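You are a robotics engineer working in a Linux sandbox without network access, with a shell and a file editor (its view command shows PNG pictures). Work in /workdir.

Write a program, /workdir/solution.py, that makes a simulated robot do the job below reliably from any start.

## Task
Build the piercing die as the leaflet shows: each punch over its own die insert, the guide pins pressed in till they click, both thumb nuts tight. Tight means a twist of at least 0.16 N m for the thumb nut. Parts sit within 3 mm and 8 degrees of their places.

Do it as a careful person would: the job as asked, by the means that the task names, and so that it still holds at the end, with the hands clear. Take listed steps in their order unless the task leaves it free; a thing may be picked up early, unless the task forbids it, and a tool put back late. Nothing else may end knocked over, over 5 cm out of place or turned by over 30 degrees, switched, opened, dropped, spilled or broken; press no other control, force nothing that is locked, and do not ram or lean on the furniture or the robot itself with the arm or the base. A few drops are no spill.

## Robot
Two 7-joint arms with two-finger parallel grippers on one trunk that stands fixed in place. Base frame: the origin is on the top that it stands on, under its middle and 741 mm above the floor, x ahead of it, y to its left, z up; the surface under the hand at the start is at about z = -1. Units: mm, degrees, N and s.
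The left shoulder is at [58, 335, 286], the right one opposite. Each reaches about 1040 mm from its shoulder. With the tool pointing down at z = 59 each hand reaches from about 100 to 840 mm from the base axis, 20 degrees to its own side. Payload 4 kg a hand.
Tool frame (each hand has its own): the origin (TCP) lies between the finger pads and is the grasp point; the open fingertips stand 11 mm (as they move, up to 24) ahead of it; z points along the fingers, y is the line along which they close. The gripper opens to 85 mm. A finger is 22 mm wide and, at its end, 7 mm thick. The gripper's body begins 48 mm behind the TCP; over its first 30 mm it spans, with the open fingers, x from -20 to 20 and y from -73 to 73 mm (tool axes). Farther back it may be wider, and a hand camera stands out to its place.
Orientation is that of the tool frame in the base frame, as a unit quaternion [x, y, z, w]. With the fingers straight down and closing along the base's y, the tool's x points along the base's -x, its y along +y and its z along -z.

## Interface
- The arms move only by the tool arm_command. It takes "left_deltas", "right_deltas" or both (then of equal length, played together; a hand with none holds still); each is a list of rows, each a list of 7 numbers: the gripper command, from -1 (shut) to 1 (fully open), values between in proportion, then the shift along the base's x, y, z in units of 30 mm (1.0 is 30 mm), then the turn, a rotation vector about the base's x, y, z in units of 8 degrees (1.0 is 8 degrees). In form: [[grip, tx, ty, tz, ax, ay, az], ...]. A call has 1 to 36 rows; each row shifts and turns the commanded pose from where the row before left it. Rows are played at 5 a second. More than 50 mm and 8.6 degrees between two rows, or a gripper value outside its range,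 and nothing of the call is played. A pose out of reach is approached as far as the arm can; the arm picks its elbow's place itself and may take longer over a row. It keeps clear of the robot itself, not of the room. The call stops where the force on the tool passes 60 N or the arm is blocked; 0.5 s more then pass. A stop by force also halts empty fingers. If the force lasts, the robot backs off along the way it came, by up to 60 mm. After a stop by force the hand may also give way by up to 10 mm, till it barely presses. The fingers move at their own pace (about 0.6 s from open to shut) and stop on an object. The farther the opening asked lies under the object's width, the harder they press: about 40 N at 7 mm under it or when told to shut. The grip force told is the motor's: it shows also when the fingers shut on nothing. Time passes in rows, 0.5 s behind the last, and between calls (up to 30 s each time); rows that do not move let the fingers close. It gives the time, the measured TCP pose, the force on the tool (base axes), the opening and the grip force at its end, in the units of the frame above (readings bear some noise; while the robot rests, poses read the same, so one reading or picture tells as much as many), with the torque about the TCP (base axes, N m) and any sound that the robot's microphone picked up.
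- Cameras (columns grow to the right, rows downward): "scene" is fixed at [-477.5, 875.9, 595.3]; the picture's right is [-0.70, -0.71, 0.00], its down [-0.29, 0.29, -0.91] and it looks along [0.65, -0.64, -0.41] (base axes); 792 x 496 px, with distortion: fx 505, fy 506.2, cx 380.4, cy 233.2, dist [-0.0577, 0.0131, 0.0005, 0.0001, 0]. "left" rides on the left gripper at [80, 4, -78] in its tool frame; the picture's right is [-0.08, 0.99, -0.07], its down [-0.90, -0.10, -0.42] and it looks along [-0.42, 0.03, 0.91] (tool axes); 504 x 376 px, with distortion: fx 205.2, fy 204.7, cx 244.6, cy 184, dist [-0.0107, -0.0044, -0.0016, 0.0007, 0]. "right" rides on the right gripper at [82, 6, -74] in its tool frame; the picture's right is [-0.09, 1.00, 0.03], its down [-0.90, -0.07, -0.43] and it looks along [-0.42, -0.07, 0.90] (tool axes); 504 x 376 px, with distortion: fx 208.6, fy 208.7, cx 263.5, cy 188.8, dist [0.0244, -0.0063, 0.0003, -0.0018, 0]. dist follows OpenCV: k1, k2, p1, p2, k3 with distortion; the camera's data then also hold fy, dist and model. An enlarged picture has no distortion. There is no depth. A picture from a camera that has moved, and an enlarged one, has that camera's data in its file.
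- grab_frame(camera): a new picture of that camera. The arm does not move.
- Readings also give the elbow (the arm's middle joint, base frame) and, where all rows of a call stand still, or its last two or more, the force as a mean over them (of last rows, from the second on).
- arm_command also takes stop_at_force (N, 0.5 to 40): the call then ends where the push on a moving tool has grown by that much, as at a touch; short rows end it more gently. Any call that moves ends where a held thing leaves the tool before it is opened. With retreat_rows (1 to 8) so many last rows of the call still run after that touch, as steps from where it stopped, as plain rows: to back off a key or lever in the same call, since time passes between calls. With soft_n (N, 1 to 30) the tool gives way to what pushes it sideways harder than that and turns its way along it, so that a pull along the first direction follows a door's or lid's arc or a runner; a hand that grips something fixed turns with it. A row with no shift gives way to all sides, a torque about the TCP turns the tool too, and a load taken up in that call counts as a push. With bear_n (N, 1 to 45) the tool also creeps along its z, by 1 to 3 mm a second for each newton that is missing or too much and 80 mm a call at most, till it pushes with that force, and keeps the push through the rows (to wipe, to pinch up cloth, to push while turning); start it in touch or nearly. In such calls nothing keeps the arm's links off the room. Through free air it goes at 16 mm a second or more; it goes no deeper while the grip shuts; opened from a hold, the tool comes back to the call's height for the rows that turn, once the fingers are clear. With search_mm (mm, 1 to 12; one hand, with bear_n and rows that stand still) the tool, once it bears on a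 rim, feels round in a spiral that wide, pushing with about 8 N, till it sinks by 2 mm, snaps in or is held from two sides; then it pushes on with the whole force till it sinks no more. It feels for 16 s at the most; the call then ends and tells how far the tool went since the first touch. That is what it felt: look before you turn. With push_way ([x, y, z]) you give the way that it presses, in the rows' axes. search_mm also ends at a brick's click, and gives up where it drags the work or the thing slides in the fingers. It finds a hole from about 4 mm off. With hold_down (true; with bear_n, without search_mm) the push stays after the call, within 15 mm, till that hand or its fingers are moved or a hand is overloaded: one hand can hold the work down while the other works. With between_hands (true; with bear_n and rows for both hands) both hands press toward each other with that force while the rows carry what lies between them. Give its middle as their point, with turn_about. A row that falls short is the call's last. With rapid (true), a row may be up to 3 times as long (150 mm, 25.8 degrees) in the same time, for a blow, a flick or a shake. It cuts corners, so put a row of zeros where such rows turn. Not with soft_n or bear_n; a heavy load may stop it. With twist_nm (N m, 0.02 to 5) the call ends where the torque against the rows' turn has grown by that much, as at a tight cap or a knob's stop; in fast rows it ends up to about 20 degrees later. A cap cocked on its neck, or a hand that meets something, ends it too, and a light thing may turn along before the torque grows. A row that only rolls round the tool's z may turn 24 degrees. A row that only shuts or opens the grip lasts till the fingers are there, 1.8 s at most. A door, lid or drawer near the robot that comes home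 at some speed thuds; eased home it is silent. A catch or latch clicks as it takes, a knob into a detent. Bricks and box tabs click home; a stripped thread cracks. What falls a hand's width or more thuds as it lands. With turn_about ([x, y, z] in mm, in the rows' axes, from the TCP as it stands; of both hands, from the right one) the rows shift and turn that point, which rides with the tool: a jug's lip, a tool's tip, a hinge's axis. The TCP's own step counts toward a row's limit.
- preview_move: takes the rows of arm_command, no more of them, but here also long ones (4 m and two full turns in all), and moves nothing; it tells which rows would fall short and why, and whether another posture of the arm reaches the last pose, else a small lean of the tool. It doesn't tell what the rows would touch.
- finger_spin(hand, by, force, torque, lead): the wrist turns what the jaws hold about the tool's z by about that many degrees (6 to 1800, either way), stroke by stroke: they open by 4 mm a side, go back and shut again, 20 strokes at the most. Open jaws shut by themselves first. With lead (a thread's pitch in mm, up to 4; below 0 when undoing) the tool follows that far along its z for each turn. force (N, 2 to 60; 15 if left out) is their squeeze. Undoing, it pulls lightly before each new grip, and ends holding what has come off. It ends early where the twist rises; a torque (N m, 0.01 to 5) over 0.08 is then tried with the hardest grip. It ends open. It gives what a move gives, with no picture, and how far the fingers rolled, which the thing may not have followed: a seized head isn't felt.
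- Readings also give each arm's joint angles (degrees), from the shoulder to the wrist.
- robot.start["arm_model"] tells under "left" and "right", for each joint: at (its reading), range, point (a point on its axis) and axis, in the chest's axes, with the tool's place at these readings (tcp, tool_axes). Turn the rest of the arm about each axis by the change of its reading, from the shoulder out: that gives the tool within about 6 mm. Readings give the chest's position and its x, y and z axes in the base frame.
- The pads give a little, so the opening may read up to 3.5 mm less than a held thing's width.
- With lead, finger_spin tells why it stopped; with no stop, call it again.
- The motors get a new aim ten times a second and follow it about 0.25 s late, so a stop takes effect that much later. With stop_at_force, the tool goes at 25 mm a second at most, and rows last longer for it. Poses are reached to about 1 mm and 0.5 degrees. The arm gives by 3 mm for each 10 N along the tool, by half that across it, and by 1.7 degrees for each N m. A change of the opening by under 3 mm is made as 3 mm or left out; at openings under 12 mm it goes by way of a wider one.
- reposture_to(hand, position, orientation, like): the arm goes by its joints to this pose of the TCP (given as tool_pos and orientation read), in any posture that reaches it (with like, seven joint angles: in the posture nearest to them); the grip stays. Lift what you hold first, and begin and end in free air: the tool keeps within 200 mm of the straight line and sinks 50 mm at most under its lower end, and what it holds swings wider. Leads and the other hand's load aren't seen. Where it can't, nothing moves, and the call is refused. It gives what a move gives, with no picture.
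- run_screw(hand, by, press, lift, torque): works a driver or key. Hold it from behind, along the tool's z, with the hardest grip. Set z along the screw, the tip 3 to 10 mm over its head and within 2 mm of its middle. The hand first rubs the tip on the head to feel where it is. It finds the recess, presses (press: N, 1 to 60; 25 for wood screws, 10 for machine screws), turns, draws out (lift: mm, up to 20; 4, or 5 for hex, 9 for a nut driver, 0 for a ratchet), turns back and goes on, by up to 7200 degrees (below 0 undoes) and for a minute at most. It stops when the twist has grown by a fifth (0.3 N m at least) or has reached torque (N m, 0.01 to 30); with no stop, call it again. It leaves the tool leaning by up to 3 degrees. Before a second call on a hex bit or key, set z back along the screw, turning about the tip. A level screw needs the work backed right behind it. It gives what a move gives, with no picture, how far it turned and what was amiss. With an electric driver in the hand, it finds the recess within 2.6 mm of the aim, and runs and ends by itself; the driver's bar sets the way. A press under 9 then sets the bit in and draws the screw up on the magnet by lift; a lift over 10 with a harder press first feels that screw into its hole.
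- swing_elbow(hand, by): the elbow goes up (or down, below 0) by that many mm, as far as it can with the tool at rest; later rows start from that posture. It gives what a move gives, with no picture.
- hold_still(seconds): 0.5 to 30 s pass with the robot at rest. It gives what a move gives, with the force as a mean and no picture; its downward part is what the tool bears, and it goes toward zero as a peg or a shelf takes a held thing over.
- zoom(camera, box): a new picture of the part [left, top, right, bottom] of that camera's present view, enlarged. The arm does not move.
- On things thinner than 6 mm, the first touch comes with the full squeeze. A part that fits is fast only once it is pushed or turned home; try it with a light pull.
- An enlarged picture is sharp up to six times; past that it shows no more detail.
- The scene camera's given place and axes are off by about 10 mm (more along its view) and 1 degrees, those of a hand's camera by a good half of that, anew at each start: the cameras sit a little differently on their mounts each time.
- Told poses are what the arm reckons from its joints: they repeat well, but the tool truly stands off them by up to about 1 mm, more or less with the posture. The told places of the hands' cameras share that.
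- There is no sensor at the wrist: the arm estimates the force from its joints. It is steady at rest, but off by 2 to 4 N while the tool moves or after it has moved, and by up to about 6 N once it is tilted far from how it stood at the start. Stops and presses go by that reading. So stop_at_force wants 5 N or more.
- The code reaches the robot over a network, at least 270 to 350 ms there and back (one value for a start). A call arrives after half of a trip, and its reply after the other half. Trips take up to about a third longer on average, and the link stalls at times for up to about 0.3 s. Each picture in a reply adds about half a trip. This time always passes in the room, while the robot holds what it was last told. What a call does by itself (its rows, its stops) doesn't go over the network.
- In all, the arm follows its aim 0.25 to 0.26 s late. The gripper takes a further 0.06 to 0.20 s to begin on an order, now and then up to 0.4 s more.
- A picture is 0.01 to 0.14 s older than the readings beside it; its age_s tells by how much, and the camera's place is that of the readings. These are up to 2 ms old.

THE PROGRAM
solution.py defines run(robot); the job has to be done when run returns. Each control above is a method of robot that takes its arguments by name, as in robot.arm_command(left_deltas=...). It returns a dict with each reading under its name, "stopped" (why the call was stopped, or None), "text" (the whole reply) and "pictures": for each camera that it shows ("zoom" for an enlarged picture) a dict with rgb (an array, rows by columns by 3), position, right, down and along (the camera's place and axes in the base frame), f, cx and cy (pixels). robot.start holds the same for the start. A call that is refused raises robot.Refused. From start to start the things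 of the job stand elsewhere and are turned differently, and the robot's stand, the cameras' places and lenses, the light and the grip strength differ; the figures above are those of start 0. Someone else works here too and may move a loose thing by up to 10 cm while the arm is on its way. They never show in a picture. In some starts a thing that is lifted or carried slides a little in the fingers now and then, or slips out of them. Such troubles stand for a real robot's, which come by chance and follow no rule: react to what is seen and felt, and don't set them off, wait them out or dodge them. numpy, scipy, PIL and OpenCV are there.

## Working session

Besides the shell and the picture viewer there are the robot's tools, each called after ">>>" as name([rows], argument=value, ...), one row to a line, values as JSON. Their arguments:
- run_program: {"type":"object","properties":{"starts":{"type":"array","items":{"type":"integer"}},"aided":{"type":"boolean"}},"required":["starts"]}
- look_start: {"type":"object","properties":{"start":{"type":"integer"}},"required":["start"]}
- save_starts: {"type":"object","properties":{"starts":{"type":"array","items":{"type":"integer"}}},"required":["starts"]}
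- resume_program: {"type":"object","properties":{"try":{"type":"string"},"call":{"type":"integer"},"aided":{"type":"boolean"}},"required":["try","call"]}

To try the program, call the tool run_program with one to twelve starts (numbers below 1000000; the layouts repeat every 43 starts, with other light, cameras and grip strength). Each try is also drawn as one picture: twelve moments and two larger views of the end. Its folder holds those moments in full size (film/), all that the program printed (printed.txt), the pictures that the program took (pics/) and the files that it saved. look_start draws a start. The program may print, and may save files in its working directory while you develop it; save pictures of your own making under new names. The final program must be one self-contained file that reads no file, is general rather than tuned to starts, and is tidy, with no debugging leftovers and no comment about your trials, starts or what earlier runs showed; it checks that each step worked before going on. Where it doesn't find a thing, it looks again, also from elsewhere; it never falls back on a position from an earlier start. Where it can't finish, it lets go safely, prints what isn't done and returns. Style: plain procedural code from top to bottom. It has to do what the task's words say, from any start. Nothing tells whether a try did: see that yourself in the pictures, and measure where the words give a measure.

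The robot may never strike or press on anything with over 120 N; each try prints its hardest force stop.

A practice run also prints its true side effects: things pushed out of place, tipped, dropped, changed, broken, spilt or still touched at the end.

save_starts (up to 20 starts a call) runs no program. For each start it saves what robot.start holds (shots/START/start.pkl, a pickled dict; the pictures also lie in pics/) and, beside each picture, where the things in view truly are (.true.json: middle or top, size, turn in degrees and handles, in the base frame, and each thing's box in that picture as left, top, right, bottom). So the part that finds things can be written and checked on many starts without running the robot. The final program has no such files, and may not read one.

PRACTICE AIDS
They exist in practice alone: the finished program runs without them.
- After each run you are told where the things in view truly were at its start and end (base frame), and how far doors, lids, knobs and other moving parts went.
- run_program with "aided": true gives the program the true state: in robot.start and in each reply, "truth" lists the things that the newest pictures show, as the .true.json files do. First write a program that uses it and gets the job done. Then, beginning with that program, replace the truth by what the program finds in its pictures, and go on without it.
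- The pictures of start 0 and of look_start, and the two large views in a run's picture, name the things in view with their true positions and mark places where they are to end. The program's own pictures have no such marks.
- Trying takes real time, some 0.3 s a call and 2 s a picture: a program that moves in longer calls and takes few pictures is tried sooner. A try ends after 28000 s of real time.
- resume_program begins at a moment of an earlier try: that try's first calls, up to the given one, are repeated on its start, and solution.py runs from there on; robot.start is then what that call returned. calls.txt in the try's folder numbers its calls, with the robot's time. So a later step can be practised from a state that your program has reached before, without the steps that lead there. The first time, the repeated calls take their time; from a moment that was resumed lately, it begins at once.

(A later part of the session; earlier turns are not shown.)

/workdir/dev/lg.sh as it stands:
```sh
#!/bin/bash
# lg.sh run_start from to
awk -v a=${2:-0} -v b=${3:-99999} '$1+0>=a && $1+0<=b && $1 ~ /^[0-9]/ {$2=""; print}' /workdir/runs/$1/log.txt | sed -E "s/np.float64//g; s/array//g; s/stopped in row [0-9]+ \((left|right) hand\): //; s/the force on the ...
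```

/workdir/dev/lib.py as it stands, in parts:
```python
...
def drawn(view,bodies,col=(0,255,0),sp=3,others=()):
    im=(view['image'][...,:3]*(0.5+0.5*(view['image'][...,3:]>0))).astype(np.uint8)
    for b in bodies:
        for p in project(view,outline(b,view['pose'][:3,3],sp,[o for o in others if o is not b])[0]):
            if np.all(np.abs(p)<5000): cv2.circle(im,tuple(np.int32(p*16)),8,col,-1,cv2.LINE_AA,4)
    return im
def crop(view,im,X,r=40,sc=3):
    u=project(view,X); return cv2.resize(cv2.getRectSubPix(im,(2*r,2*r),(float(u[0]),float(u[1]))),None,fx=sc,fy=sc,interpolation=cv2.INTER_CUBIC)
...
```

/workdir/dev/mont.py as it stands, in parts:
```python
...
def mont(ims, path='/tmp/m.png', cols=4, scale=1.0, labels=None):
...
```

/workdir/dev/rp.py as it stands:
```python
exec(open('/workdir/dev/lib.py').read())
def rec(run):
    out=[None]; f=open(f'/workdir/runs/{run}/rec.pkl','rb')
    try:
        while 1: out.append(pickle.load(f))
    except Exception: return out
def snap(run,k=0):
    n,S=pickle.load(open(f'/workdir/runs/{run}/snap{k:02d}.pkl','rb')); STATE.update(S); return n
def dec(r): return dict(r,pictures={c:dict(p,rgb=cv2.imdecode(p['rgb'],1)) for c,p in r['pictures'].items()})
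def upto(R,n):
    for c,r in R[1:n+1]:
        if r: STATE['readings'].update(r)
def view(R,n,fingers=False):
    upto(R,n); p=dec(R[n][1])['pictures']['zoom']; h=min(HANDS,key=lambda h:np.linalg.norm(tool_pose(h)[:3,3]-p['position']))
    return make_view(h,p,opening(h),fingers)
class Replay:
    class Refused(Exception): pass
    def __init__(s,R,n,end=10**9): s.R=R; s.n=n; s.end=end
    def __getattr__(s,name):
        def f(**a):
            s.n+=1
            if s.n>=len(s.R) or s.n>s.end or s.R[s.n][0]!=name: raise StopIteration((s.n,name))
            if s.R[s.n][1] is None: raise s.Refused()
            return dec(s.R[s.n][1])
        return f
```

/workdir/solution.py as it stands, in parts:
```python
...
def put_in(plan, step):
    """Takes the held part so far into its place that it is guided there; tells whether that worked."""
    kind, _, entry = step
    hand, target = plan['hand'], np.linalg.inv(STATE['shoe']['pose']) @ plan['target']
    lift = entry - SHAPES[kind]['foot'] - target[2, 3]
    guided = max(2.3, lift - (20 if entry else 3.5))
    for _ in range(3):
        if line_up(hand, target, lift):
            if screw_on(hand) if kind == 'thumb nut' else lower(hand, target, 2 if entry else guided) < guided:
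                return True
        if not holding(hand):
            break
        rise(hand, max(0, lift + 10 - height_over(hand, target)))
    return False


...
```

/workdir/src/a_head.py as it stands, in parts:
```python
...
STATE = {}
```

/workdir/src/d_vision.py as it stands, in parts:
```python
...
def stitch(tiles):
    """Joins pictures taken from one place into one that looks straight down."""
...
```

```bash
cd /workdir; sed -i 's/if screw_on(hand) if kind/if screw_on(hand, step) if kind/' src/j_task.py; dev/lg.sh 017_start1 140 | grep -v "saf8\| shoe v.*True\|fit_part" | head -12; echo; n=$(grep -m1 "do_step (guide" runs/017_start0/log.txt | awk '{print $1}'); dev/lg.sh 017_start0 $n | grep -v "saf8\| shoe v.*True\|fit_part\|saf6" | head -50
```

```text
145 find_fixture parts board (v36 v44 v52 v60) (370 255.4 5.9) (150 180) range(-30 31 3) -> <parts board [350.7 290.0 4.0 h4.6] m0.76/7770>
145 find_fixture plate board (v36 v44 v52 v60) (370 -444.6 5.9) (150 180) range(-30 31 3) -> <plate board [431.9 -443.9 4.8 h4.4] m0.57/11105>
145 find_fixture leaflet (v36 v44 v52 v60) (520 -94.6 0.9) (110 180) arr -> <leaflet [525.2 -35.8 1.1 t60.1 h5.1] m0.88/1790>
145 find_parts (v36 v44 v52 v60) (small insert square insert large insert guide pin) (20 -814.6) (680 565.4) -> () missing []
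145 < explore -> None cpu26
145 > do_step (small insert (-39 0 -1) 0)
148 . arm {} [174.0 266.3 253.0] F [0.6 -0.5 0.1] w 23.6 right hand out of reach approached as far as the arm can: row 4 (row 4: the arm would meet the other arm; short b
148 travel right [174.1 266.6 71.5 t178.6 h48.1] -> False
148 < pick_up -> None
149 . arm {} [174.1 266.3 253.1] F [0.7 -0.6 0.0] w 23.6 right hand out of reach approached as far as the arm can: row 1 (row 1: the arm would meet the other arm; short b
149 travel right [174.1 266.6 71.5 t178.6 h48.1] -> False
149 < pick_up -> None

293 seen_in_place (large insert (40 0 -1) 0) 5.4 -> <large insert [40.0 0.0 -0.7 t0.2 h-0.0] m0.96/178> TRUE [ 0. -0. 0.] t0
293 > do_step (guide pin (-39 -42 3) 0)
293 > set_aside <guide pin [461.7 503.9 16.3 t90.0 h23.5] m0.65/601> fn
293 access_to_spot <guide pin [461.7 503.9 16.3 t90.0 h23.5] m0.65/601> fn -> None cpu16
293 < set_aside -> False cpu16
293 > shove <guide pin [461.7 503.9 16.3 t90.0 h23.5] m0.65/601>
293 plan_shove <guide pin [461.7 503.9 16.3 t90.0 h23.5] m0.65/601> -> (left [461.7 486.7 39.0 t155.0 h90.0] [ 0. 50. 0.])
306 < shove -> True
306 > seek guide pin
331 locate_shoe (v309 v317 v325) -> True <shoe [285.5 268.0 20.3 h-136.3] m0.61/1490>
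331 find_parts (v309 v317 v325) (guide pin guide pin spacer spring) (281.7 333.9) (641.7 773.9) -> ([287.7 684.9 29.2] [287.7 684.9 29.2] [302.7 684.9 29.2] [302.7 684.9 
331 < seek -> None cpu7
335 recheck (v335) -> True <guide pin [460.9 540.6 16.2 t90.0 h-151.1] m0.69/150>
339 recheck (v335 v339) -> True <guide pin [460.8 540.6 16.3 t90.0 h-150.8] m0.68/297>
340 < pick_up -> None
342 recheck (v342) -> True <guide pin [460.7 540.5 16.3 t90.0 h-150.9] m0.66/148>
346 recheck (v342 v346) -> True <guide pin [460.7 540.6 16.3 t90.0 h-151.1] m0.69/297>
347 < pick_up -> None
349 recheck (v349) -> True <guide pin [460.8 540.5 16.3 t90.0 h-151.1] m0.68/148>
353 recheck (v349 v353) -> True <guide pin [460.8 540.4 16.3 t90.0 h28.7] m0.69/297>
354 < pick_up -> None
356 recheck (v356) -> True <guide pin [460.7 540.4 16.3 t90.0 h28.7] m0.68/148>
360 recheck (v356 v360) -> True <guide pin [460.7 540.5 16.3 t90.0 h28.3] m0.69/297>
361 < pick_up -> None
363 recheck (v363) -> True <guide pin [460.9 540.4 16.3 t90.0 h28.7] m0.66/148>
367 recheck (v363 v367) -> True <guide pin [460.9 540.6 16.3 t90.0 h28.5] m0.68/297>
368 < pick_up -> None
370 recheck (v370) -> True <guide pin [460.9 540.3 16.3 t90.0 h28.7] m0.70/148>
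374 recheck (v370 v374) -> True <guide pin [460.9 540.5 16.3 t90.0 h-149.4] m0.69/297>
375 < pick_up -> None
377 recheck (v377) -> True <guide pin [460.7 540.6 16.3 t90.0 h-150.6] m0.68/148>
381 recheck (v377 v381) -> True <guide pin [460.7 540.7 16.3 t90.0 h28.3] m0.69/297>
382 < pick_up -> None
384 recheck (v384) -> True <guide pin [460.6 540.4 16.3 t90.0 h28.6] m0.68/148>
388 recheck (v384 v388) -> True <guide pin [460.7 540.5 16.3 t90.0 h28.4] m0.69/297>
389 < pick_up -> None
391 recheck (v391) -> True <guide pin [460.7 540.6 16.3 t90.0 h28.5] m0.70/148>
395 recheck (v391 v395) -> True <guide pin [460.8 540.4 16.3 t90.0 h-151.4] m0.69/297>
396 < pick_up -> None
398 recheck (v398) -> True <guide pin [460.8 540.6 16.3 t90.0 h-151.5] m0.71/148>
402 recheck (v398 v402) -> True <guide pin [460.8 540.6 16.3 t90.0 h28.2] m0.70/297>
403 < pick_up -> None
405 recheck (v405) -> True <guide pin [460.7 540.5 16.3 t90.0 h28.4] m0.68/148>
409 recheck (v405 v409) -> True <guide pin [460.7 540.6 16.3 t90.0 h28.5] m0.68/297>
410 < pick_up -> None
412 recheck (v412) -> True <guide pin [460.8 540.5 16.3 t90.0 h28.7] m0.68/148>
416 recheck (v412 v416) -> True <guide pin [460.8 540.5 16.3 t90.0 h26.2] m0.71/297>
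417 < pick_up -> None
419 recheck (v419) -> True <guide pin [460.9 540.5 16.3 t90.0 h28.5] m0.66/148>
423 recheck (v419 v423) -> True <guide pin [460.8 540.5 16.3 t90.0 h27.8] m0.69/297>
```

```bash
cd /workdir && for s in 0 1 3 7 9 12 15 18; do echo "== $s"; grep "out of reach\|REFUSED\|blocked\|passed its limit\|left the tool" runs/017_start$s/log.txt | sed -E 's/ +/ /g; s/F \[.*w [0-9.]+//; s/hand out of reach, approached as far as the arm can//' | cut -c1-200 | awk '{k=$0; sub(/^[^]]*]/,"",k); gsub(/[0-9.]/,"",k); if(c[k]++<2) print}' ; done; dev/lg.sh 017_start0 335 346 | grep "arm"; grep "pick_up ->" runs/012_start1/log.txt | head -1
```

```text
== 0
== 1
 148 226.5 . arm {} [174.0, 266.3, 253.0] : the arm would meet the other arm; short by 15.0 mm and 0.0 degrees)
 149 229.2 . arm {} [174.1, 266.3, 253.1] : the arm would meet the other arm; short by 23.0 mm and 0.0 degrees)
== 3
== 7
 269 432.6 . arm {} [206.3, -257.0, 207.8] : the arm would meet the other arm; short by 22.0 mm and 0.0 degrees)
 271 434.2 . arm {} [206.6, -257.1, 208.2] : the arm would meet the other arm; short by 25.0 mm and 0.0 degrees)
 616 1089.1 . arm {} [257.0, 482.7, 214.7]  (left hand): the held thing left the tool; the commanded pose is now the measured one
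== 9
 228 359.1 . arm {} [319.5, 351.6, 83.9]  (left hand): the held thing left the tool; the commanded pose is now the measured one
 493 864.7 . rep {} [470.1, 603.9, 141.5]  stopped (left hand): the force on the tool passed its limit at 64 N (the readings are from after the stop); the commanded pose is now the measured one
 494 868.6 . rep {} [469.1, 600.3, 140.7]  stopped (left hand): the force on the tool passed its limit at 65 N (the readings are from after the stop); the commanded pose is now the measured one
 500 892.4 . rep {} [463.5, 581.3, 136.8]  stopped (left hand): the arm was blocked (hand on something outside); the commanded pose is now the measured one
 501 896.6 . rep {} [462.9, 579.4, 135.3]  stopped (left hand): the arm was blocked (hand on something outside); the commanded pose is now the measured one
== 12
 336 591.8 REFUSED reposture_to it found no way there; nothing moved
== 15
 157 273.0 . rep {} [205.2, 165.6, 175.6]  heard: thud stopped (right hand): the held thing left the tool; the commanded pose is now the measured one
 197 341.7 . rep {} [237.3, 107.8, 176.9]  heard: thud stopped (right hand): the held thing left the tool; the commanded pose is now the measured one
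 331 559.6 REFUSED reposture_to it found no way there; nothing moved
 890 1515.9 . arm {} [245.0, -438.8, 174.8]  (right hand): the held thing left the tool; the commanded pose is now the measured one
== 18
 200 337.0 . rep {} [272.2, 218.9, 96.9]  stopped (right hand): the held thing left the tool; the commanded pose is now the measured one
 416 745.7 REFUSED reposture_to it found no way there; nothing moved
 596 1111.8 . arm {} [222.0, 418.1, 119.5]  (left hand): the held thing left the tool; the commanded pose is now the measured one
337 . arm {saf8} [451.1 559.2 45.9] F [2.3 3.5 2.2] w 26.5 TOUCH
338 . arm {saf8} [451.2 559.2 45.9] F [1.9 3.4 2.0] w 26.5 TOUCH
344 . arm {saf8} [451.0 558.5 45.8] F [2.1 3.7 1.6] w 26.5 TOUCH
345 . arm {saf8} [451.1 558.5 45.8] F [2.3 2.6 1.5] w 26.5 TOUCH
 155  240.2   < pick_up -> <plan right c7.7 w22 gap12 grip[0.0 -0.0 27.1 t180.0 h-0.0] target[281.8 -133.1 14.9 t0.0 h68.5]>  
```

```bash
cd /workdir && dev/lg.sh 017_start0 294 306 | grep "arm"; cat > /tmp/a.py <<'E'
exec(open('/workdir/dev/rp.py').read())
R=rec('017_start0'); snap('017_start0',3)
last=None
for n,(c,r) in enumerate(R[1:],1):
    for t in (r or {}).get('truth') or []:
        if t['name']=='square piercing punch' and t['centre']!=last: print(n,t['centre']); last=t['centre']
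ims=[]
for n in (309,335,339): 
    v=view(R,n) if n>330 else stitch([view(R,k) for k in range(n,n+7)]); im=drawn(v,STATE['fixtures']); ims.append(im if n>330 else crop(v,im,np.array([440,540,20.]),188,1))
mont(ims,cols=3)
E
python /tmp/a.py
```

```text
299 . arm {saf8} [461.6 486.4 39.1] F [0.6 2.9 1.4] w 0.0
300 . arm {saf8} [462.0 493.3 39.1] F [2.0 2.9 0.0] w 0.0 TOUCH
301 . arm {saf8} [461.5 498.2 39.4] F [1.3 2.3 0.1] w 0.0 TOUCH
302 . arm {saf8} [461.7 504.3 39.5] F [0.3 1.2 1.3] w 0.0 TOUCH
303 . arm {saf8} [462.0 514.8 39.3] F [2.6 3.6 -0.4] w 0.0 TOUCH
304 . arm {saf8} [461.8 520.9 39.5] F [0.1 2.0 0.0] w 0.0 TOUCH
1 [250.0, 468.0, 37.0]
300 [251.0, 472.0, 37.0]
301 [252.0, 472.0, 37.0]
302 [253.0, 475.0, 37.0]
303 [255.0, 481.0, 37.0]
304 [256.0, 484.0, 37.0]
```

View /tmp/m.png

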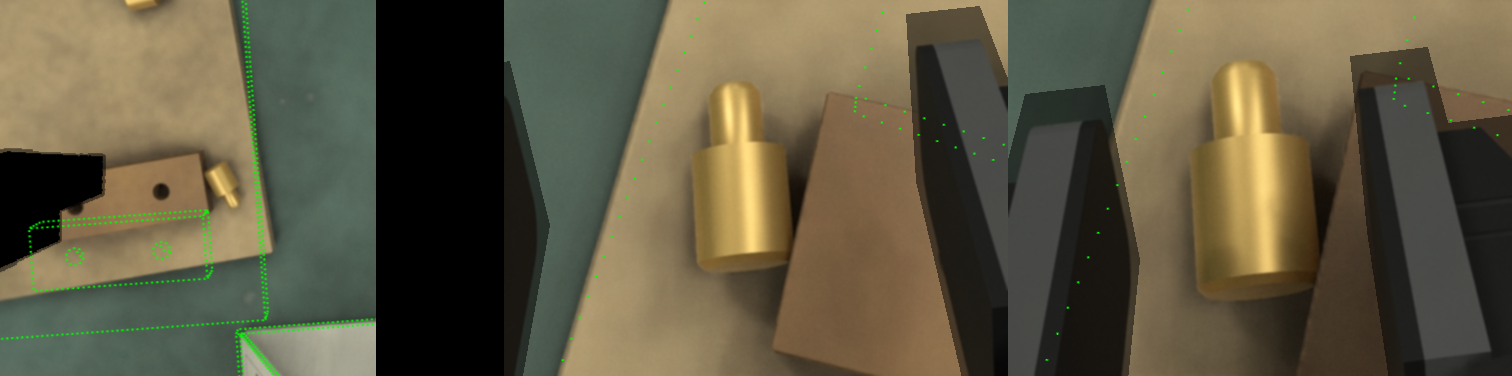

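```bash
cd /workdir && n=$(grep -m1 "do_step (guide" runs/017_start3/log.txt | awk '{print $1}'); dev/lg.sh 017_start3 $n | grep -v " shoe v.*True\|fit_part\|saf6" | head -42 | cut -c1-150
```

```text
323 seen_in_place (large insert (40 0 -1) 0) 7.4 -> <large insert [40.1 0.2 -1.1 t0.6 h-0.0] m0.95/181> TRUE [ 0. 1. -0.] t0
323 > do_step (guide pin (-39 -42 3) 0)
329 recheck (v329) -> True <guide pin [294.5 388.5 10.6 t90.0 h-147.0] m0.84/153>
331 . arm {saf8} [305.5 371.2 28.6] F [1.9 -2.8 1.4] w 26.5
332 recheck (v329 v332) -> True <guide pin [294.6 388.6 10.6 t90.0 h33.0] m0.85/297>
335 < pick_up -> <plan right c17.0 w14 gap12 grip[-2.0 -0.0 27.8 t142.0 h-0.0] target[314.5 -20.1 24.3 h34.8]>
339 check_grip right -> True <guide pin [-1.9 -0.0 27.7 t145.7 h-0.0] m0.94/88>
342 check_grip right -> True <guide pin [-1.8 0.3 27.7 t145.5 h0.0] m0.88/87>
345 . arm {saf9} [328.0 -10.3 48.2] F [-1.1 -0.7 5.7] w 13.5
346 . arm {'bear_n': 10 'soft_n': 2} [327.8 -10.3 46.3] F [-1.2 -0.4 9.9] w 13.5
348 . arm {saf9} [327.9 -10.2 46.2] F [-0.9 -0.5 8.0] w 13.5
352 seen_in_place (guide pin (-39 -42 3) 0) 6.6 -> <guide pin [-38.9 -42.1 8.2 t0.6 h0.0] m0.64/124> TRUE
352 > press <guide pin [-38.9 -42.1 8.2 t0.6 h0.0] m0.64/124> (10 16 22 28)
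359 . arm {saf7} [315.1 -20.1 60.4] F [1.3 1.5 1.2] w 0.0 TOUCH
360 . arm {saf7} [315.1 -20.2 60.4] F [1.2 1.7 1.7] w 0.0 TOUCH
361 . arm {'bear_n': 10 'soft_n': 2} [315.0 -19.9 60.3] F [0.6 0.3 10.0] w 0.0
362 . arm {'bear_n': 16 'soft_n': 2} [315.2 -19.9 59.6] F [-0.2 -0.8 16.6] w 0.0
363 . arm {'bear_n': 22 'soft_n': 2} [315.6 -19.5 58.6] F [0.0 1.0 21.6] w 0.0
364 . arm {'bear_n': 28 'soft_n': 2} [314.8 -20.4 54.5] F [0.1 0.1 27.8] w 0.0 heard: snap
369 seen_in_place (guide pin (-39 -42 3) 0) 6.6 -> <guide pin [-39.0 -42.0 3.6 t0.2 h-0.0] m1.02/115> TRUE
369 > do_step (guide pin (39 -42 3) 0)
375 recheck (v375) -> True <guide pin [342.6 438.9 12.1 t92.2 h-115.8] m0.86/129>
377 . arm {saf8} [351.9 451.9 53.8] F [0.9 0.5 3.0] w 26.5 TOUCH
378 . arm {saf8} [351.0 451.1 30.9] F [0.6 1.7 0.8] w 26.5
379 recheck (v375 v379) -> True <guide pin [342.8 439.8 12.9 t90.0 h157.8] m1.00/243>
380 < pick_up -> None
383 travel left [352.7 461.2 70.2 t142.0 h65.2] -> False
383 < pick_up -> None
384 travel left [352.7 461.2 70.2 t142.0 h65.2] -> False
384 < pick_up -> None
385 travel left [352.7 461.2 70.2 t142.0 h65.2] -> False
385 < pick_up -> None
386 travel left [352.7 461.2 70.2 t142.0 h65.2] -> False
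386 < pick_up -> None
387 travel left [352.7 461.2 70.2 t142.0 h65.2] -> False
387 < pick_up -> None
388 travel left [352.7 461.2 70.2 t142.0 h65.2] -> False
388 < pick_up -> None
389 travel left [352.7 461.2 70.2 t142.0 h65.2] -> False
389 < pick_up -> None
390 travel left [352.7 461.2 70.2 t142.0 h65.2] -> False
390 < pick_up -> None
```

```bash
cd /workdir && dev/lg.sh 017_start9 216 232 | grep -v " shoe v.*True\|fit_part\|saf6"| cut -c1-150; n=$(grep -m1 "do_step (guide" runs/017_start9/log.txt | awk '{print $1}'); dev/lg.sh 017_start9 $n 496 | grep -v " shoe v.*True\|fit_part\|saf6\|saf8\|recheck" | head -70 | cut -c1-150
```

```text
218 locate_shoe (v196 v204 v212) -> True <shoe [377.6 57.6 12.4 h0.3] m0.93/457>
218 find_parts (v196 v204 v212) (square insert) (123.0 213.1) (483.0 653.1) -> () missing []
218 < seek -> None cpu2
222 recheck (v222) -> True <square insert [317.1 353.7 14.6 t0.2 h51.8] m0.91/216>
224 . arm {saf8} [319.2 351.6 41.5] F [0.2 -1.6 0.4] w 35.7
225 recheck (v222 v225) -> True <square insert [317.0 353.6 14.6 t0.2 h-38.1] m0.81/427>
228 . arm {} [319.5 351.6 83.9] F [-0.5 -2.0 1.2] w 0.0 the held thing left the tool
228 < pick_up -> <plan left c10.5 w24 gap12 grip[8.7 -0.0 26.5 t155.0 h0.0] target[377.6 57.6 14.4 h-89.7]>
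231 check_grip left -> False <square insert [8.5 -0.0 26.1 t154.9 h0.0] m0.00/0>
231 < line_up -> False
231 > put_down left [317.1 353.7 14.6 t0.2 h-38.2]
231 check_grip left -> False <square insert [8.5 -0.0 26.1 t154.9 h0.0] m0.00/0>
357 seen_in_place (large insert (40 0 -1) 0) -0.4 -> <large insert [40.1 0.1 -1.0 t0.3 h-0.0] m0.96/181> TRUE [0. 1. 0.] t0
357 > do_step (guide pin (-39 -42 3) 0)
369 < pick_up -> <plan left c21.0 w14 gap12 grip[-2.3 -0.0 26.5 t128.0 h-0.0] target[338.0 15.7 21.6 h75.1]>
373 check_grip left -> True <guide pin [-0.2 0.0 25.9 t137.4 h0.0] m1.16/63>
378 check_grip left -> True <guide pin [-0.1 0.1 26.0 t137.4 h0.0] m1.15/63>
381 . arm {saf9} [333.8 -2.4 46.2] F [-0.4 -1.4 2.4] w 13.9 TOUCH
382 . arm {saf9} [333.8 -2.6 46.2] F [-0.6 -1.6 1.2] w 13.9 TOUCH
383 . arm {'bear_n': 10 'soft_n': 2} [333.8 -2.8 46.1] F [-2.0 -0.7 10.0] w 13.9
385 . arm {saf9} [333.6 -2.9 46.3] F [0.1 -1.3 2.2] w 13.9 TOUCH
386 . arm {saf9} [334.0 -2.7 46.3] F [0.0 -0.7 1.9] w 13.9 TOUCH
387 . arm {'bear_n': 10 'search_mm': 2} [333.3 -1.2 42.7] F [1.0 -4.1 11.2] w 13.6 went: [-0.7 1.5 -3.3]
389 . arm {saf9} [333.3 -1.0 42.6] F [0.4 -2.9 11.5] w 13.6
393 seen_in_place (guide pin (-39 -42 3) 0) 8.3 -> None TRUE [ 0. 17. 4.] t90
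393 > seek guide pin
419 locate_shoe (v396 v404 v413) -> True <shoe [377.1 57.8 12.1 h0.4] m0.77/3980>
419 find_parts (v396 v404 v413) (guide pin) (158.0 -203.9) (518.0 236.1) -> () missing []
419 < seek -> None cpu2
419 > set_aside <guide pin [337.7 32.4 19.1 t90.0 h-178.5] m0.68/472> fn
419 access_to_spot <guide pin [337.7 32.4 19.1 t90.0 h-178.5] m0.68/472> fn -> fn cpu8
440 < pick_up -> <plan left c31.7 w14 gap12 grip[12.8 -0.0 18.4 t60.0 h-180.0] target[260.0 -100.0 -2.3 t90.0 h-96.4]> cpu1
440 > put_down left [260.0 -100.0 -2.3 t90.0 h-96.4]
444 check_grip left -> True <guide pin [12.9 -0.1 18.1 t60.1 h-180.0] m0.85/103>
446 check_grip left -> True <guide pin [12.6 -0.1 18.0 t60.3 h180.0] m0.87/103>
450 < put_down -> None
450 < set_aside -> True cpu9
462 < pick_up -> <plan right c16.8 w14 gap12 grip[-2.3 -0.0 26.5 t128.0 h-0.0] target[338.4 15.5 21.1 h150.5]>
466 check_grip right -> True <guide pin [-2.5 -0.2 26.4 t127.8 h-0.0] m1.15/64>
469 check_grip right -> True <guide pin [-2.9 0.1 26.3 t127.8 h0.0] m1.12/64>
472 . arm {saf9} [355.7 6.3 41.3] F [-0.1 0.2 2.8] w 13.9
476 seen_in_place (guide pin (-39 -42 3) 0) 7.9 -> <guide pin [-39.1 -42.0 12.5 t0.8 h0.0] m1.06/115> TRUE [0. 0. 6.] t1
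476 > press <guide pin [-39.1 -42.0 12.5 t0.8 h0.0] m1.06/115> (10 16 22 28)
483 . arm {saf7} [337.8 15.7 59.3] F [0.5 -0.1 0.9] w 0.0
484 . arm {'bear_n': 10 'soft_n': 2} [339.1 16.1 57.0] F [-1.2 -1.4 10.4] w 0.0
485 . arm {'bear_n': 16 'soft_n': 2} [338.8 15.9 52.2] F [0.3 -1.5 13.1] w 0.0 heard: snap
490 seen_in_place (guide pin (-39 -42 3) 0) 7.9 -> <guide pin [-39.1 -41.9 4.0 t0.5 h0.0] m0.96/115> TRUE [0. 0. 0.] t0
490 > do_step (guide pin (39 -42 3) 0)
493 . rep {} [470.1 603.9 141.5] F [-0.8 -2.1 2.7] w 22.8 stopped (left hand): the force on the tool passed its limit at 64 N (the readings are from a
493 travel left [497.8 580.8 60.7 t149.4 h170.1] -> False
493 < pick_up -> None
494 . rep {} [469.1 600.3 140.7] F [-0.6 -3.4 9.3] w 25.5 stopped (left hand): the force on the tool passed its limit at 65 N (the readings are from a
494 travel left [497.8 580.8 60.7 t149.4 h170.1] -> False
494 < pick_up -> None
495 . rep {} [468.7 596.5 140.4] F [0.8 -3.3 1.1] w 29.2 stopped (left hand): the force on the tool passed its limit at 66 N (the readings are from af
495 travel left [497.8 580.8 60.7 t149.4 h170.1] -> False
495 < pick_up -> None
496 . rep {} [466.0 592.9 138.4] F [-4.8 -5.0 3.9] w 35.4 stopped (left hand): the force on the tool passed its limit at 65 N (the readings are from a
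496 travel left [497.8 580.8 60.7 t149.4 h170.1] -> False
496 < pick_up -> None
```

```bash
cd /workdir && wc -l src/*.py && cat src/a_head.py src/b_geom.py src/b_shapes.py
```

```text
   46 src/a_head.py
   65 src/b_geom.py
  189 src/b_shapes.py
   93 src/c_robot.py
  190 src/d_vision.py
   53 src/e_calib.py
   52 src/f_world.py
  194 src/g_detect.py
  240 src/h_plan.py
  178 src/i_move.py
  396 src/j_task.py
 1696 total
"""Builds the piercing die of the leaflet with a two-armed robot. Units: mm, degrees, N."""
from collections import Counter
from functools import lru_cache, reduce
from itertools import product

import cv2
import numpy as np
from scipy.spatial.transform import Rotation

HANDS = ('left', 'right')
SIDE = {'left': 1, 'right': -1}
SHOULDER = {'left': np.array([60.0, 330.0, 286.0]), 'right': np.array([60.0, -330.0, 286.0])}
JOINT_SENSE = {'left': np.array([-1, 1, 1, 1, 1, 1, 1]), 'right': np.array([1, 1, -1, 1, -1, 1, -1])}
UPPER_ARM, FOREARM, HAND_LENGTH = 420.8, 314.4, 309.6
JOINT_LOW = np.array([-82, -45, -90, 14, -140, 16, -163])
JOINT_HIGH = np.array([135, 100, 90, 142, 140, 113, 163])
ARM_ERROR = np.array([0.3, 0.3, 0.3, 0.06, 0.06, 0.06])
ARM_GIVE = 0.15
CAMERA_ERROR = np.array([6, 6, 6, 0.6, 0.6, 0.6, 0.4])
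PAD_STRIP = np.array([(11.05, 1.5, -38.4), (11.05, 6.6, -38.4), (10.8, 6.6, -4.0), (10.8, 1.5, -4.0)])
CLUTTER_HEIGHT = 85
MAP_CORNER, MAP_SIZE, MAP_CELL = np.array([-200, -1050]), np.array([1100, 2100]), 5
HUES = {'white': (0.02, -0.03), 'red': (0.85, -0.1), 'brass': (0.2, -0.6), 'blue': (-0.24, 0.28),
        'orange': (0.48, -0.48), 'table': (-0.14, -0.14)}
COLOURS = ('black', 'white', 'red', 'brass', 'blue', 'orange')
MAY_LOOK = {'orange': ('orange', 'brass')}
SCAN_BOXES = [[20 + 152 * i, 10 + 115 * j, 180 + 152 * i, 130 + 115 * j] for i in range(3) for j in range(2)]
SCAN_BOXES.append([150, 225, 354, 376])
HOVER, SHOVE = 42, 50
STUD_TOP = 89
PRESS_FORCES = ((10, 16, 22, 28), (16, 26, 32, 38), (20, 32, 40, 45), (20, 32, 40, 45))
NUT_LEAD, NUT_TORQUE, NUT_RUN = 1.25, 0.25, 1300

# The leaflet's steps: the part, where its middle belongs in the shoe's frame, and the height of what it first enters.
STEPS = [('small insert', (-39, 0, -1), 0), ('square insert', (0, 0, -1), 0), ('large insert', (40, 0, -1), 0),
         ('guide pin', (-39, -42, 3), 0), ('guide pin', (39, -42, 3), 0),
         ('spacer', (-78, 0, 8), STUD_TOP), ('spacer', (78, 0, 8), STUD_TOP),
         ('stripper plate', (0, 0, 20), STUD_TOP),
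         ('spring', (-78, 0, 36.5), STUD_TOP), ('spring', (78, 0, 36.5), STUD_TOP),
         ('holder plate', (0, 0, 54), STUD_TOP),
         ('small punch', (-39, 0, 44.5), 59), ('square punch', (0, 0, 44.5), 59), ('large punch', (40, 0, 44.5), 59),
         ('collar', (-78, 0, 65.2), STUD_TOP), ('collar', (78, 0, 65.2), STUD_TOP),
         ('backing plate', (0, 0, 75.3), STUD_TOP),
         ('thumb nut', (-78, 0, 86.3), STUD_TOP), ('thumb nut', (78, 0, 86.3), STUD_TOP)]
UP = np.array([0.0, 0.0, 1.0])
STATE = {}


# ---------------------------------------------------------------- geometry

def unit(v):
    return v / (np.linalg.norm(v, axis=-1, keepdims=True) + 1e-12)


def shift(x=0.0, y=0.0, z=0.0):
    """A pure translation as a 4 x 4 pose; arrays give a stack of poses."""
    offset = np.stack(np.broadcast_arrays(x, y, z), -1)
    pose = np.tile(np.eye(4), offset.shape[:-1] + (1, 1))
    pose[..., :3, 3] = offset
    return pose


def turn(x=0.0, y=0.0, z=0.0):
    """A rotation vector in degrees as a 4 x 4 pose; arrays give a stack of poses."""
    vector = np.stack(np.broadcast_arrays(x, y, z), -1).astype(float)
    pose = np.tile(np.eye(4), (vector.size // 3, 1, 1))
    pose[:, :3, :3] = Rotation.from_rotvec(vector.reshape(-1, 3), degrees=True).as_matrix()
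    return pose.reshape(vector.shape[:-1] + (4, 4))


def apply(pose, points):
    return np.asarray(points) @ np.swapaxes(pose[..., :3, :3], -1, -2) + (
        pose[:3, 3] if pose.ndim == 2 else pose[..., None, :3, 3])


def local(pose, points):
    return (np.asarray(points) - pose[:3, 3]) @ pose[:3, :3]


def nudged(pose, step):
    """The pose shifted by step[:3] and turned about its own origin by step[3:], in base axes."""
    moved = turn(*step[3:6]) @ pose
    moved[:3, 3] = pose[:3, 3] + step[:3]
    return moved


def step_between(start, end):
    rotation = Rotation.from_matrix(end[:3, :3] @ start[:3, :3].T)
    return np.r_[end[:3, 3] - start[:3, 3], rotation.as_rotvec(degrees=True)]


def angle_between(a, b):
    return np.degrees(np.arccos(np.clip((unit(a) * unit(b)).sum(-1), -1, 1)))


def joints_for(hand, tool):
    """Elbow-up joint angles, in the right-handed sense of tool_for, that give the tool pose(s)."""
    wrist = tool[..., :3, 3] - HAND_LENGTH * tool[..., :3, 2] - SHOULDER[hand]
    reach = np.linalg.norm(wrist, axis=-1)
    elbow = np.arccos(np.clip((reach ** 2 - UPPER_ARM ** 2 - FOREARM ** 2) / (2 * UPPER_ARM * FOREARM), -1, 1))
    lean = np.arccos(wrist[..., 2] / reach) - np.arctan2(FOREARM * np.sin(elbow), UPPER_ARM + FOREARM * np.cos(elbow))
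    swing = np.arctan2(wrist[..., 1], wrist[..., 0])
    m = turn(y=-np.degrees(lean + elbow)) @ turn(z=-np.degrees(swing)) @ tool @ turn(z=180)
    return np.degrees(np.stack([swing, lean, 0 * lean, elbow, np.arctan2(m[..., 1, 2], m[..., 0, 2]),
                                np.arccos(np.clip(m[..., 2, 2], -1, 1)), np.arctan2(m[..., 2, 1], -m[..., 2, 0])], -1))


def tool_for(hand, joints):
    q = np.asarray(joints, float).T
    return (shift(*SHOULDER[hand]) @ turn(z=q[0]) @ turn(y=q[1]) @ turn(z=q[2]) @ shift(z=UPPER_ARM) @ turn(y=q[3])
            @ turn(z=q[4]) @ shift(z=FOREARM) @ turn(y=q[5]) @ turn(z=q[6] + 180) @ shift(z=HAND_LENGTH))


# ---------------------------------------------------------------- shapes

def rod(radius, z0, z1, x=0.0, y=0.0, bevels=(0, 0)):
    return bar(radius, 0.0, z0, z1, x, y, bevels)


def bar(half_x, half_y, z0, z1, x=0.0, y=0.0, bevels=(0, 0)):
    """An upright prism; bevels are the chamfers of its lower and upper rim, negative for those of a hole."""
    return (x, y, z0, z1, half_x, half_y, bevels)


def shape(colour, solids, holes=(), fold=0, flips=True):
    """The first solid is the one to grip. fold is the symmetry about z (0: round); flips: both ends are alike."""
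    extent = max(np.hypot(np.hypot(abs(x) + a, abs(y) + b), max(-z0, z1)) for x, y, z0, z1, a, b, _ in solids)
    return dict(colour=colour, solids=list(solids), holes=list(holes), fold=fold, flips=flips, extent=extent,
                foot=min(solid[2] for solid in solids), top=max(solid[3] for solid in solids))


def ring(colour, radius, bore, height, bevels, countersink=0.0):
    return shape(colour, [rod(radius, -height / 2, height / 2, bevels=bevels)],
                 [rod(bore, -height / 2, height / 2, bevels=(-countersink, -countersink))], flips=bevels[0] == bevels[1])


def pierced_plate(colour, height):
    ends = (-height / 2, height / 2)
    holes = [rod(7.4, *ends, x) for x in (-78, 40, 78)] + [rod(4.4, *ends, -39), bar(5.4, 5.4, *ends)]
    return shape(colour, [bar(95, 19, *ends)], holes, fold=1)


SHAPES = {
    'shoe': shape('grey', [bar(110, 60, -22, 0)] + [rod(7, 0, 76, x) for x in (-78, 78)]
                  + [rod(3.8, 79, 88, x) for x in (-78, 78)],
                  [rod(11.4, -12, 0, -39), bar(12.5, 12.5, -12, 0), rod(15.4, -12, 0, 40),
                   rod(4.4, -12, 0, -39, -42), rod(4.4, -12, 0, 39, -42)], fold=1),
    'parts board': shape('wood', [bar(165, 120, -12, 0), bar(75, 18, 0, 30, -69.5, -70), bar(50, 18, 0, 12, 85.5, -70)],
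                         [rod(4.7, 0, 30, -124.5, -70), bar(5.8, 5.8, 0, 30, -69.5, -70), rod(7.7, 0, 30, -14.5, -70),
                          rod(4.9, 0, 12, 60.5, -70), rod(4.9, 0, 12, 110.5, -70)], fold=1),
    'plate board': shape('wood', [bar(165, 120, -12, 0)] + [bar(105, 4, 0, 8, 20, y) for y in (-60, 60)], fold=1),
    'leaflet': shape('white', [bar(148.5, 210, -2, 0, 148.5)], fold=1),
    'leaflet foot': shape('white', [bar(98, 210, 0, 6, 96)], fold=1),
    'arm base': shape('white', [bar(53, 50, -12, 0), rod(48, 0, 360), bar(15, 32, 0, 130, -45)], fold=1),
    'post': shape('black', [rod(56, -12, 60), bar(100, 24, 80, 108, -10), bar(60, 45, 60, 108, -45),
                            bar(60, 18, 108, 900, -42)], fold=1),
    'small insert': ring('white', 11, 4.1, 22, (1.5, 0)),
    'square insert': shape('white', [bar(12, 12, -11, 11, bevels=(1.5, 0))], [bar(5.1, 5.1, -11, 11)], 4, False),
    'large insert': ring('white', 15, 7.1, 22, (1.5, 0)),
    'guide pin': shape('brass', [rod(7, -3, 13, bevels=(0, 1.01)), rod(4, -13, -3, bevels=(1.5, 0))], flips=False),
    'spacer': ring('white', 12, 7.4, 16, (0.6, 0.6), 0.6),
    'stripper plate': pierced_plate('blue', 8),
    'spring': ring('red', 13.5, 7.5, 25, (0.6, 0.6), 0.6),
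    'holder plate': pierced_plate('white', 10),
    'small punch': shape('black', [rod(8, 14.5, 26.5, bevels=(0, 1)), rod(4, -26.5, 14.5, bevels=(1.5, 0))], flips=False),
    'square punch': shape('black', [bar(9, 9, 14.5, 26.5, bevels=(0, 1)), bar(5, 5, -26.5, 14.5, bevels=(1.5, 0))], fold=4, flips=False),
    'large punch': shape('black', [rod(11, 14.5, 26.5, bevels=(0, 1)), rod(7, -26.5, 14.5, bevels=(1.5, 0))], flips=False),
    'collar': ring('brass', 11.5, 7.4, 12.3, (0.6, 0.6), 0.6),
    'backing plate': shape('orange', [bar(95, 19, -4, 4)], [rod(7.5, -4, 4, x) for x in (-78, 78)], fold=2),
    'thumb nut': shape('black', [rod(14.6, -3, 7), rod(9, -7, -3)], [rod(3.9, -7, 7)], flips=False),
}


def crossing(prism, origin, ways):
    """Distances at which rays enter and leave a prism; a miss enters after it leaves."""
    x, y, z0, z1, a, b, _ = prism
    ways = np.where(np.abs(ways) < 1e-9, 1e-9, ways)
    origin = origin - (x, y, (z0 + z1) / 2)
    middle, half = -origin / ways, np.array([a, b, (z1 - z0) / 2]) / np.abs(ways)
    if b:
        return (middle - half).max(-1), (middle + half).min(-1)
    flat = np.hypot(ways[..., 0], ways[..., 1])
    nearest = -(origin[..., 0] * ways[..., 0] + origin[..., 1] * ways[..., 1]) / flat ** 2
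    room = a * a - ((origin[..., 0] * ways[..., 1] - origin[..., 1] * ways[..., 0]) / flat) ** 2
    chord = np.sign(room) * np.sqrt(np.abs(room)) / flat
    return (np.maximum(nearest - chord, (middle - half)[..., 2]), np.minimum(nearest + chord, (middle + half)[..., 2]))


def first_hit(body, origin, ways):
    """Distance along each ray (base frame) to the body, infinite for a miss."""
    form = SHAPES[body['kind']]
    origin, ways = local(body['pose'], origin), ways @ body['pose'][:3, :3]
    holes = [crossing(hole, origin, ways) for hole in form['holes']]
    best = np.inf
    for solid in form['solids']:
        enter, leave = crossing(solid, origin, ways)
        for hole_enter, hole_leave in holes:
            enter = np.where((hole_enter <= enter + 1e-3) & (hole_leave > enter), hole_leave, enter)
        best = np.where((leave > enter + 0.05) & (enter > 0), np.minimum(best, enter), best)
    return best


def distance_to(body, points):
    """Distance of each point (base frame) from a body, its holes counted as solid."""
    px, py, pz = np.moveaxis(local(body['pose'], points), -1, 0)
    best = np.inf
    for x, y, z0, z1, a, b, _ in SHAPES[body['kind']]['solids']:
        dx, dy = np.abs(px - x), np.abs(py - y)
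        side = np.hypot(np.maximum(dx - a, 0), np.maximum(dy - b, 0)) if b else np.maximum(np.hypot(dx, dy) - a, 0)
        best = np.minimum(best, np.hypot(side, pz - np.clip(pz, z0, z1)))
    return best


@lru_cache(None)
def fixed_edges(kind, spacing, distant):
    """Points and directions along the rims and corners of a shape, and the axis points of its rods.

    Small chamfers do not show from a distance.
    """
    points, ways, axes = [], [], [np.zeros((0, 4))]
    for prism in SHAPES[kind]['solids'] + SHAPES[kind]['holes']:
        x, y, z0, z1, a, b, bevels = prism
        lower, upper = (0 if distant and bevel <= 1 else bevel for bevel in bevels)
        rims = {(lower, z0), (0, z0 + abs(lower)), (0, z1 - abs(upper)), (upper, z1)}
        levels = z0 + lower + (z1 - upper - z0 - lower) * fractions(z1 - z0, spacing)
        if b:
            corners = np.array([(a, b, 0), (-a, b, 0), (-a, -b, 0), (a, -b, 0)]) + (x, y, 0)
            for corner, side in zip(corners, np.roll(corners, -1, 0) - corners):
                level = [corner + t * side + inset * np.cross(UP, unit(side)) + z * UP
                         for t in fractions(np.linalg.norm(side), spacing) for inset, z in rims]
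                points += level + [corner + z * UP for z in levels]
                ways += [unit(side)] * len(level) + [UP] * len(levels)
            continue
        angles = 2 * np.pi * fractions(2 * np.pi * a, min(spacing, a))
        for inset, z in rims:
            points += [(x + (a - inset) * np.cos(t), y + (a - inset) * np.sin(t), z) for t in angles]
            ways += [(-np.sin(t), np.cos(t), 0) for t in angles]
        if prism in SHAPES[kind]['solids']:
            axes.append([(x, y, z, a) for z in levels])
    return np.array(points), np.array(ways), np.vstack(axes)


def fractions(length, spacing):
    count = max(1, round(length / spacing))
    return (np.arange(count) + 0.5) / count


def outline(body, eye, spacing, others=()):
    """Points and directions (base frame) of those edges of a body that can be seen from the eye."""
    points, ways, axes = fixed_edges(body['kind'], spacing, np.linalg.norm(local(body['pose'], eye)) > 250)
    toward = local(body['pose'], eye)[:2] - axes[:, :2]
    angle = np.arctan2(toward[:, 1], toward[:, 0]) + np.array([[-1], [1]]) * np.arccos(
        np.minimum(1, axes[:, 3] / (np.linalg.norm(toward, axis=1) + 1e-9)))
    flanks = (axes[:, :3] + axes[:, 3:] * np.stack([np.cos(angle), np.sin(angle), 0 * angle], -1)).reshape(-1, 3)
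    points = apply(body['pose'], np.vstack([points, flanks]))
    ways = np.vstack([ways, np.tile(UP, (len(flanks), 1))]) @ body['pose'][:3, :3].T
    distance = np.linalg.norm(points - eye, axis=1)
    rays = (points - eye) / distance[:, None]
    seen = first_hit(body, eye, rays) > distance - 0.1
    for other in others:
        seen &= first_hit(other, eye, rays) > distance - 3
    return points[seen], ways[seen]


@lru_cache(None)
def prism_points(prism):
    x, y, z0, z1, a, b, _ = prism
    if b:
        return box_points((x - a, y - b, z0), (x + a, y + b, z1), max(7, b / 3, (z1 - z0) / 20))
    return np.array([(x + a * np.cos(t), y + a * np.sin(t), z) for t in np.radians(np.arange(0, 360, 15))
                     for z in np.linspace(z0, z1, 3 + int((z1 - z0) / 20))])


@lru_cache(None)
def skin(kind):
    """Points all over the outside of a shape."""
    return np.vstack([prism_points(solid) for solid in SHAPES[kind]['solids']])


def box_points(low, high, spacing):
    """A lattice on the faces of a box."""
    ticks = [np.linspace(a, b, int(abs(b - a) / spacing) + 2) for a, b in zip(low, high)]
    points = np.stack(np.meshgrid(*ticks), -1).reshape(-1, 3)
    return points[(np.isclose(points, low) | np.isclose(points, high)).any(1)]


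def fingertip(width):
    """How far the fingertips stand ahead of the TCP at an opening."""
    return np.sqrt(57.15 ** 2 - (width / 2 - 5.8) ** 2) - 32.6


def finger_boxes(width):
    """Opposite corners, in the tool frame, of the boxes that make up both fingers."""
    y, z = width / 2, fingertip(width)
    boxes = np.array([[(-11.2, y, z - 40), (11.2, y + 7, z)],
                      [(-7.5, y + 7, z - 42), (7.5, y + 14.5, z - 8)],
                      [(-13.5, y, z - 60), (13.5, y + 26, z - 38)],
                      [(-19.5, y, -50), (19.5, y + 15, z - 39)],
                      [(-19.5, 0, -90), (19.5, 63 + width / 8.5, -48)]])
    return np.vstack([boxes, boxes * (1, -1, 1)])
```

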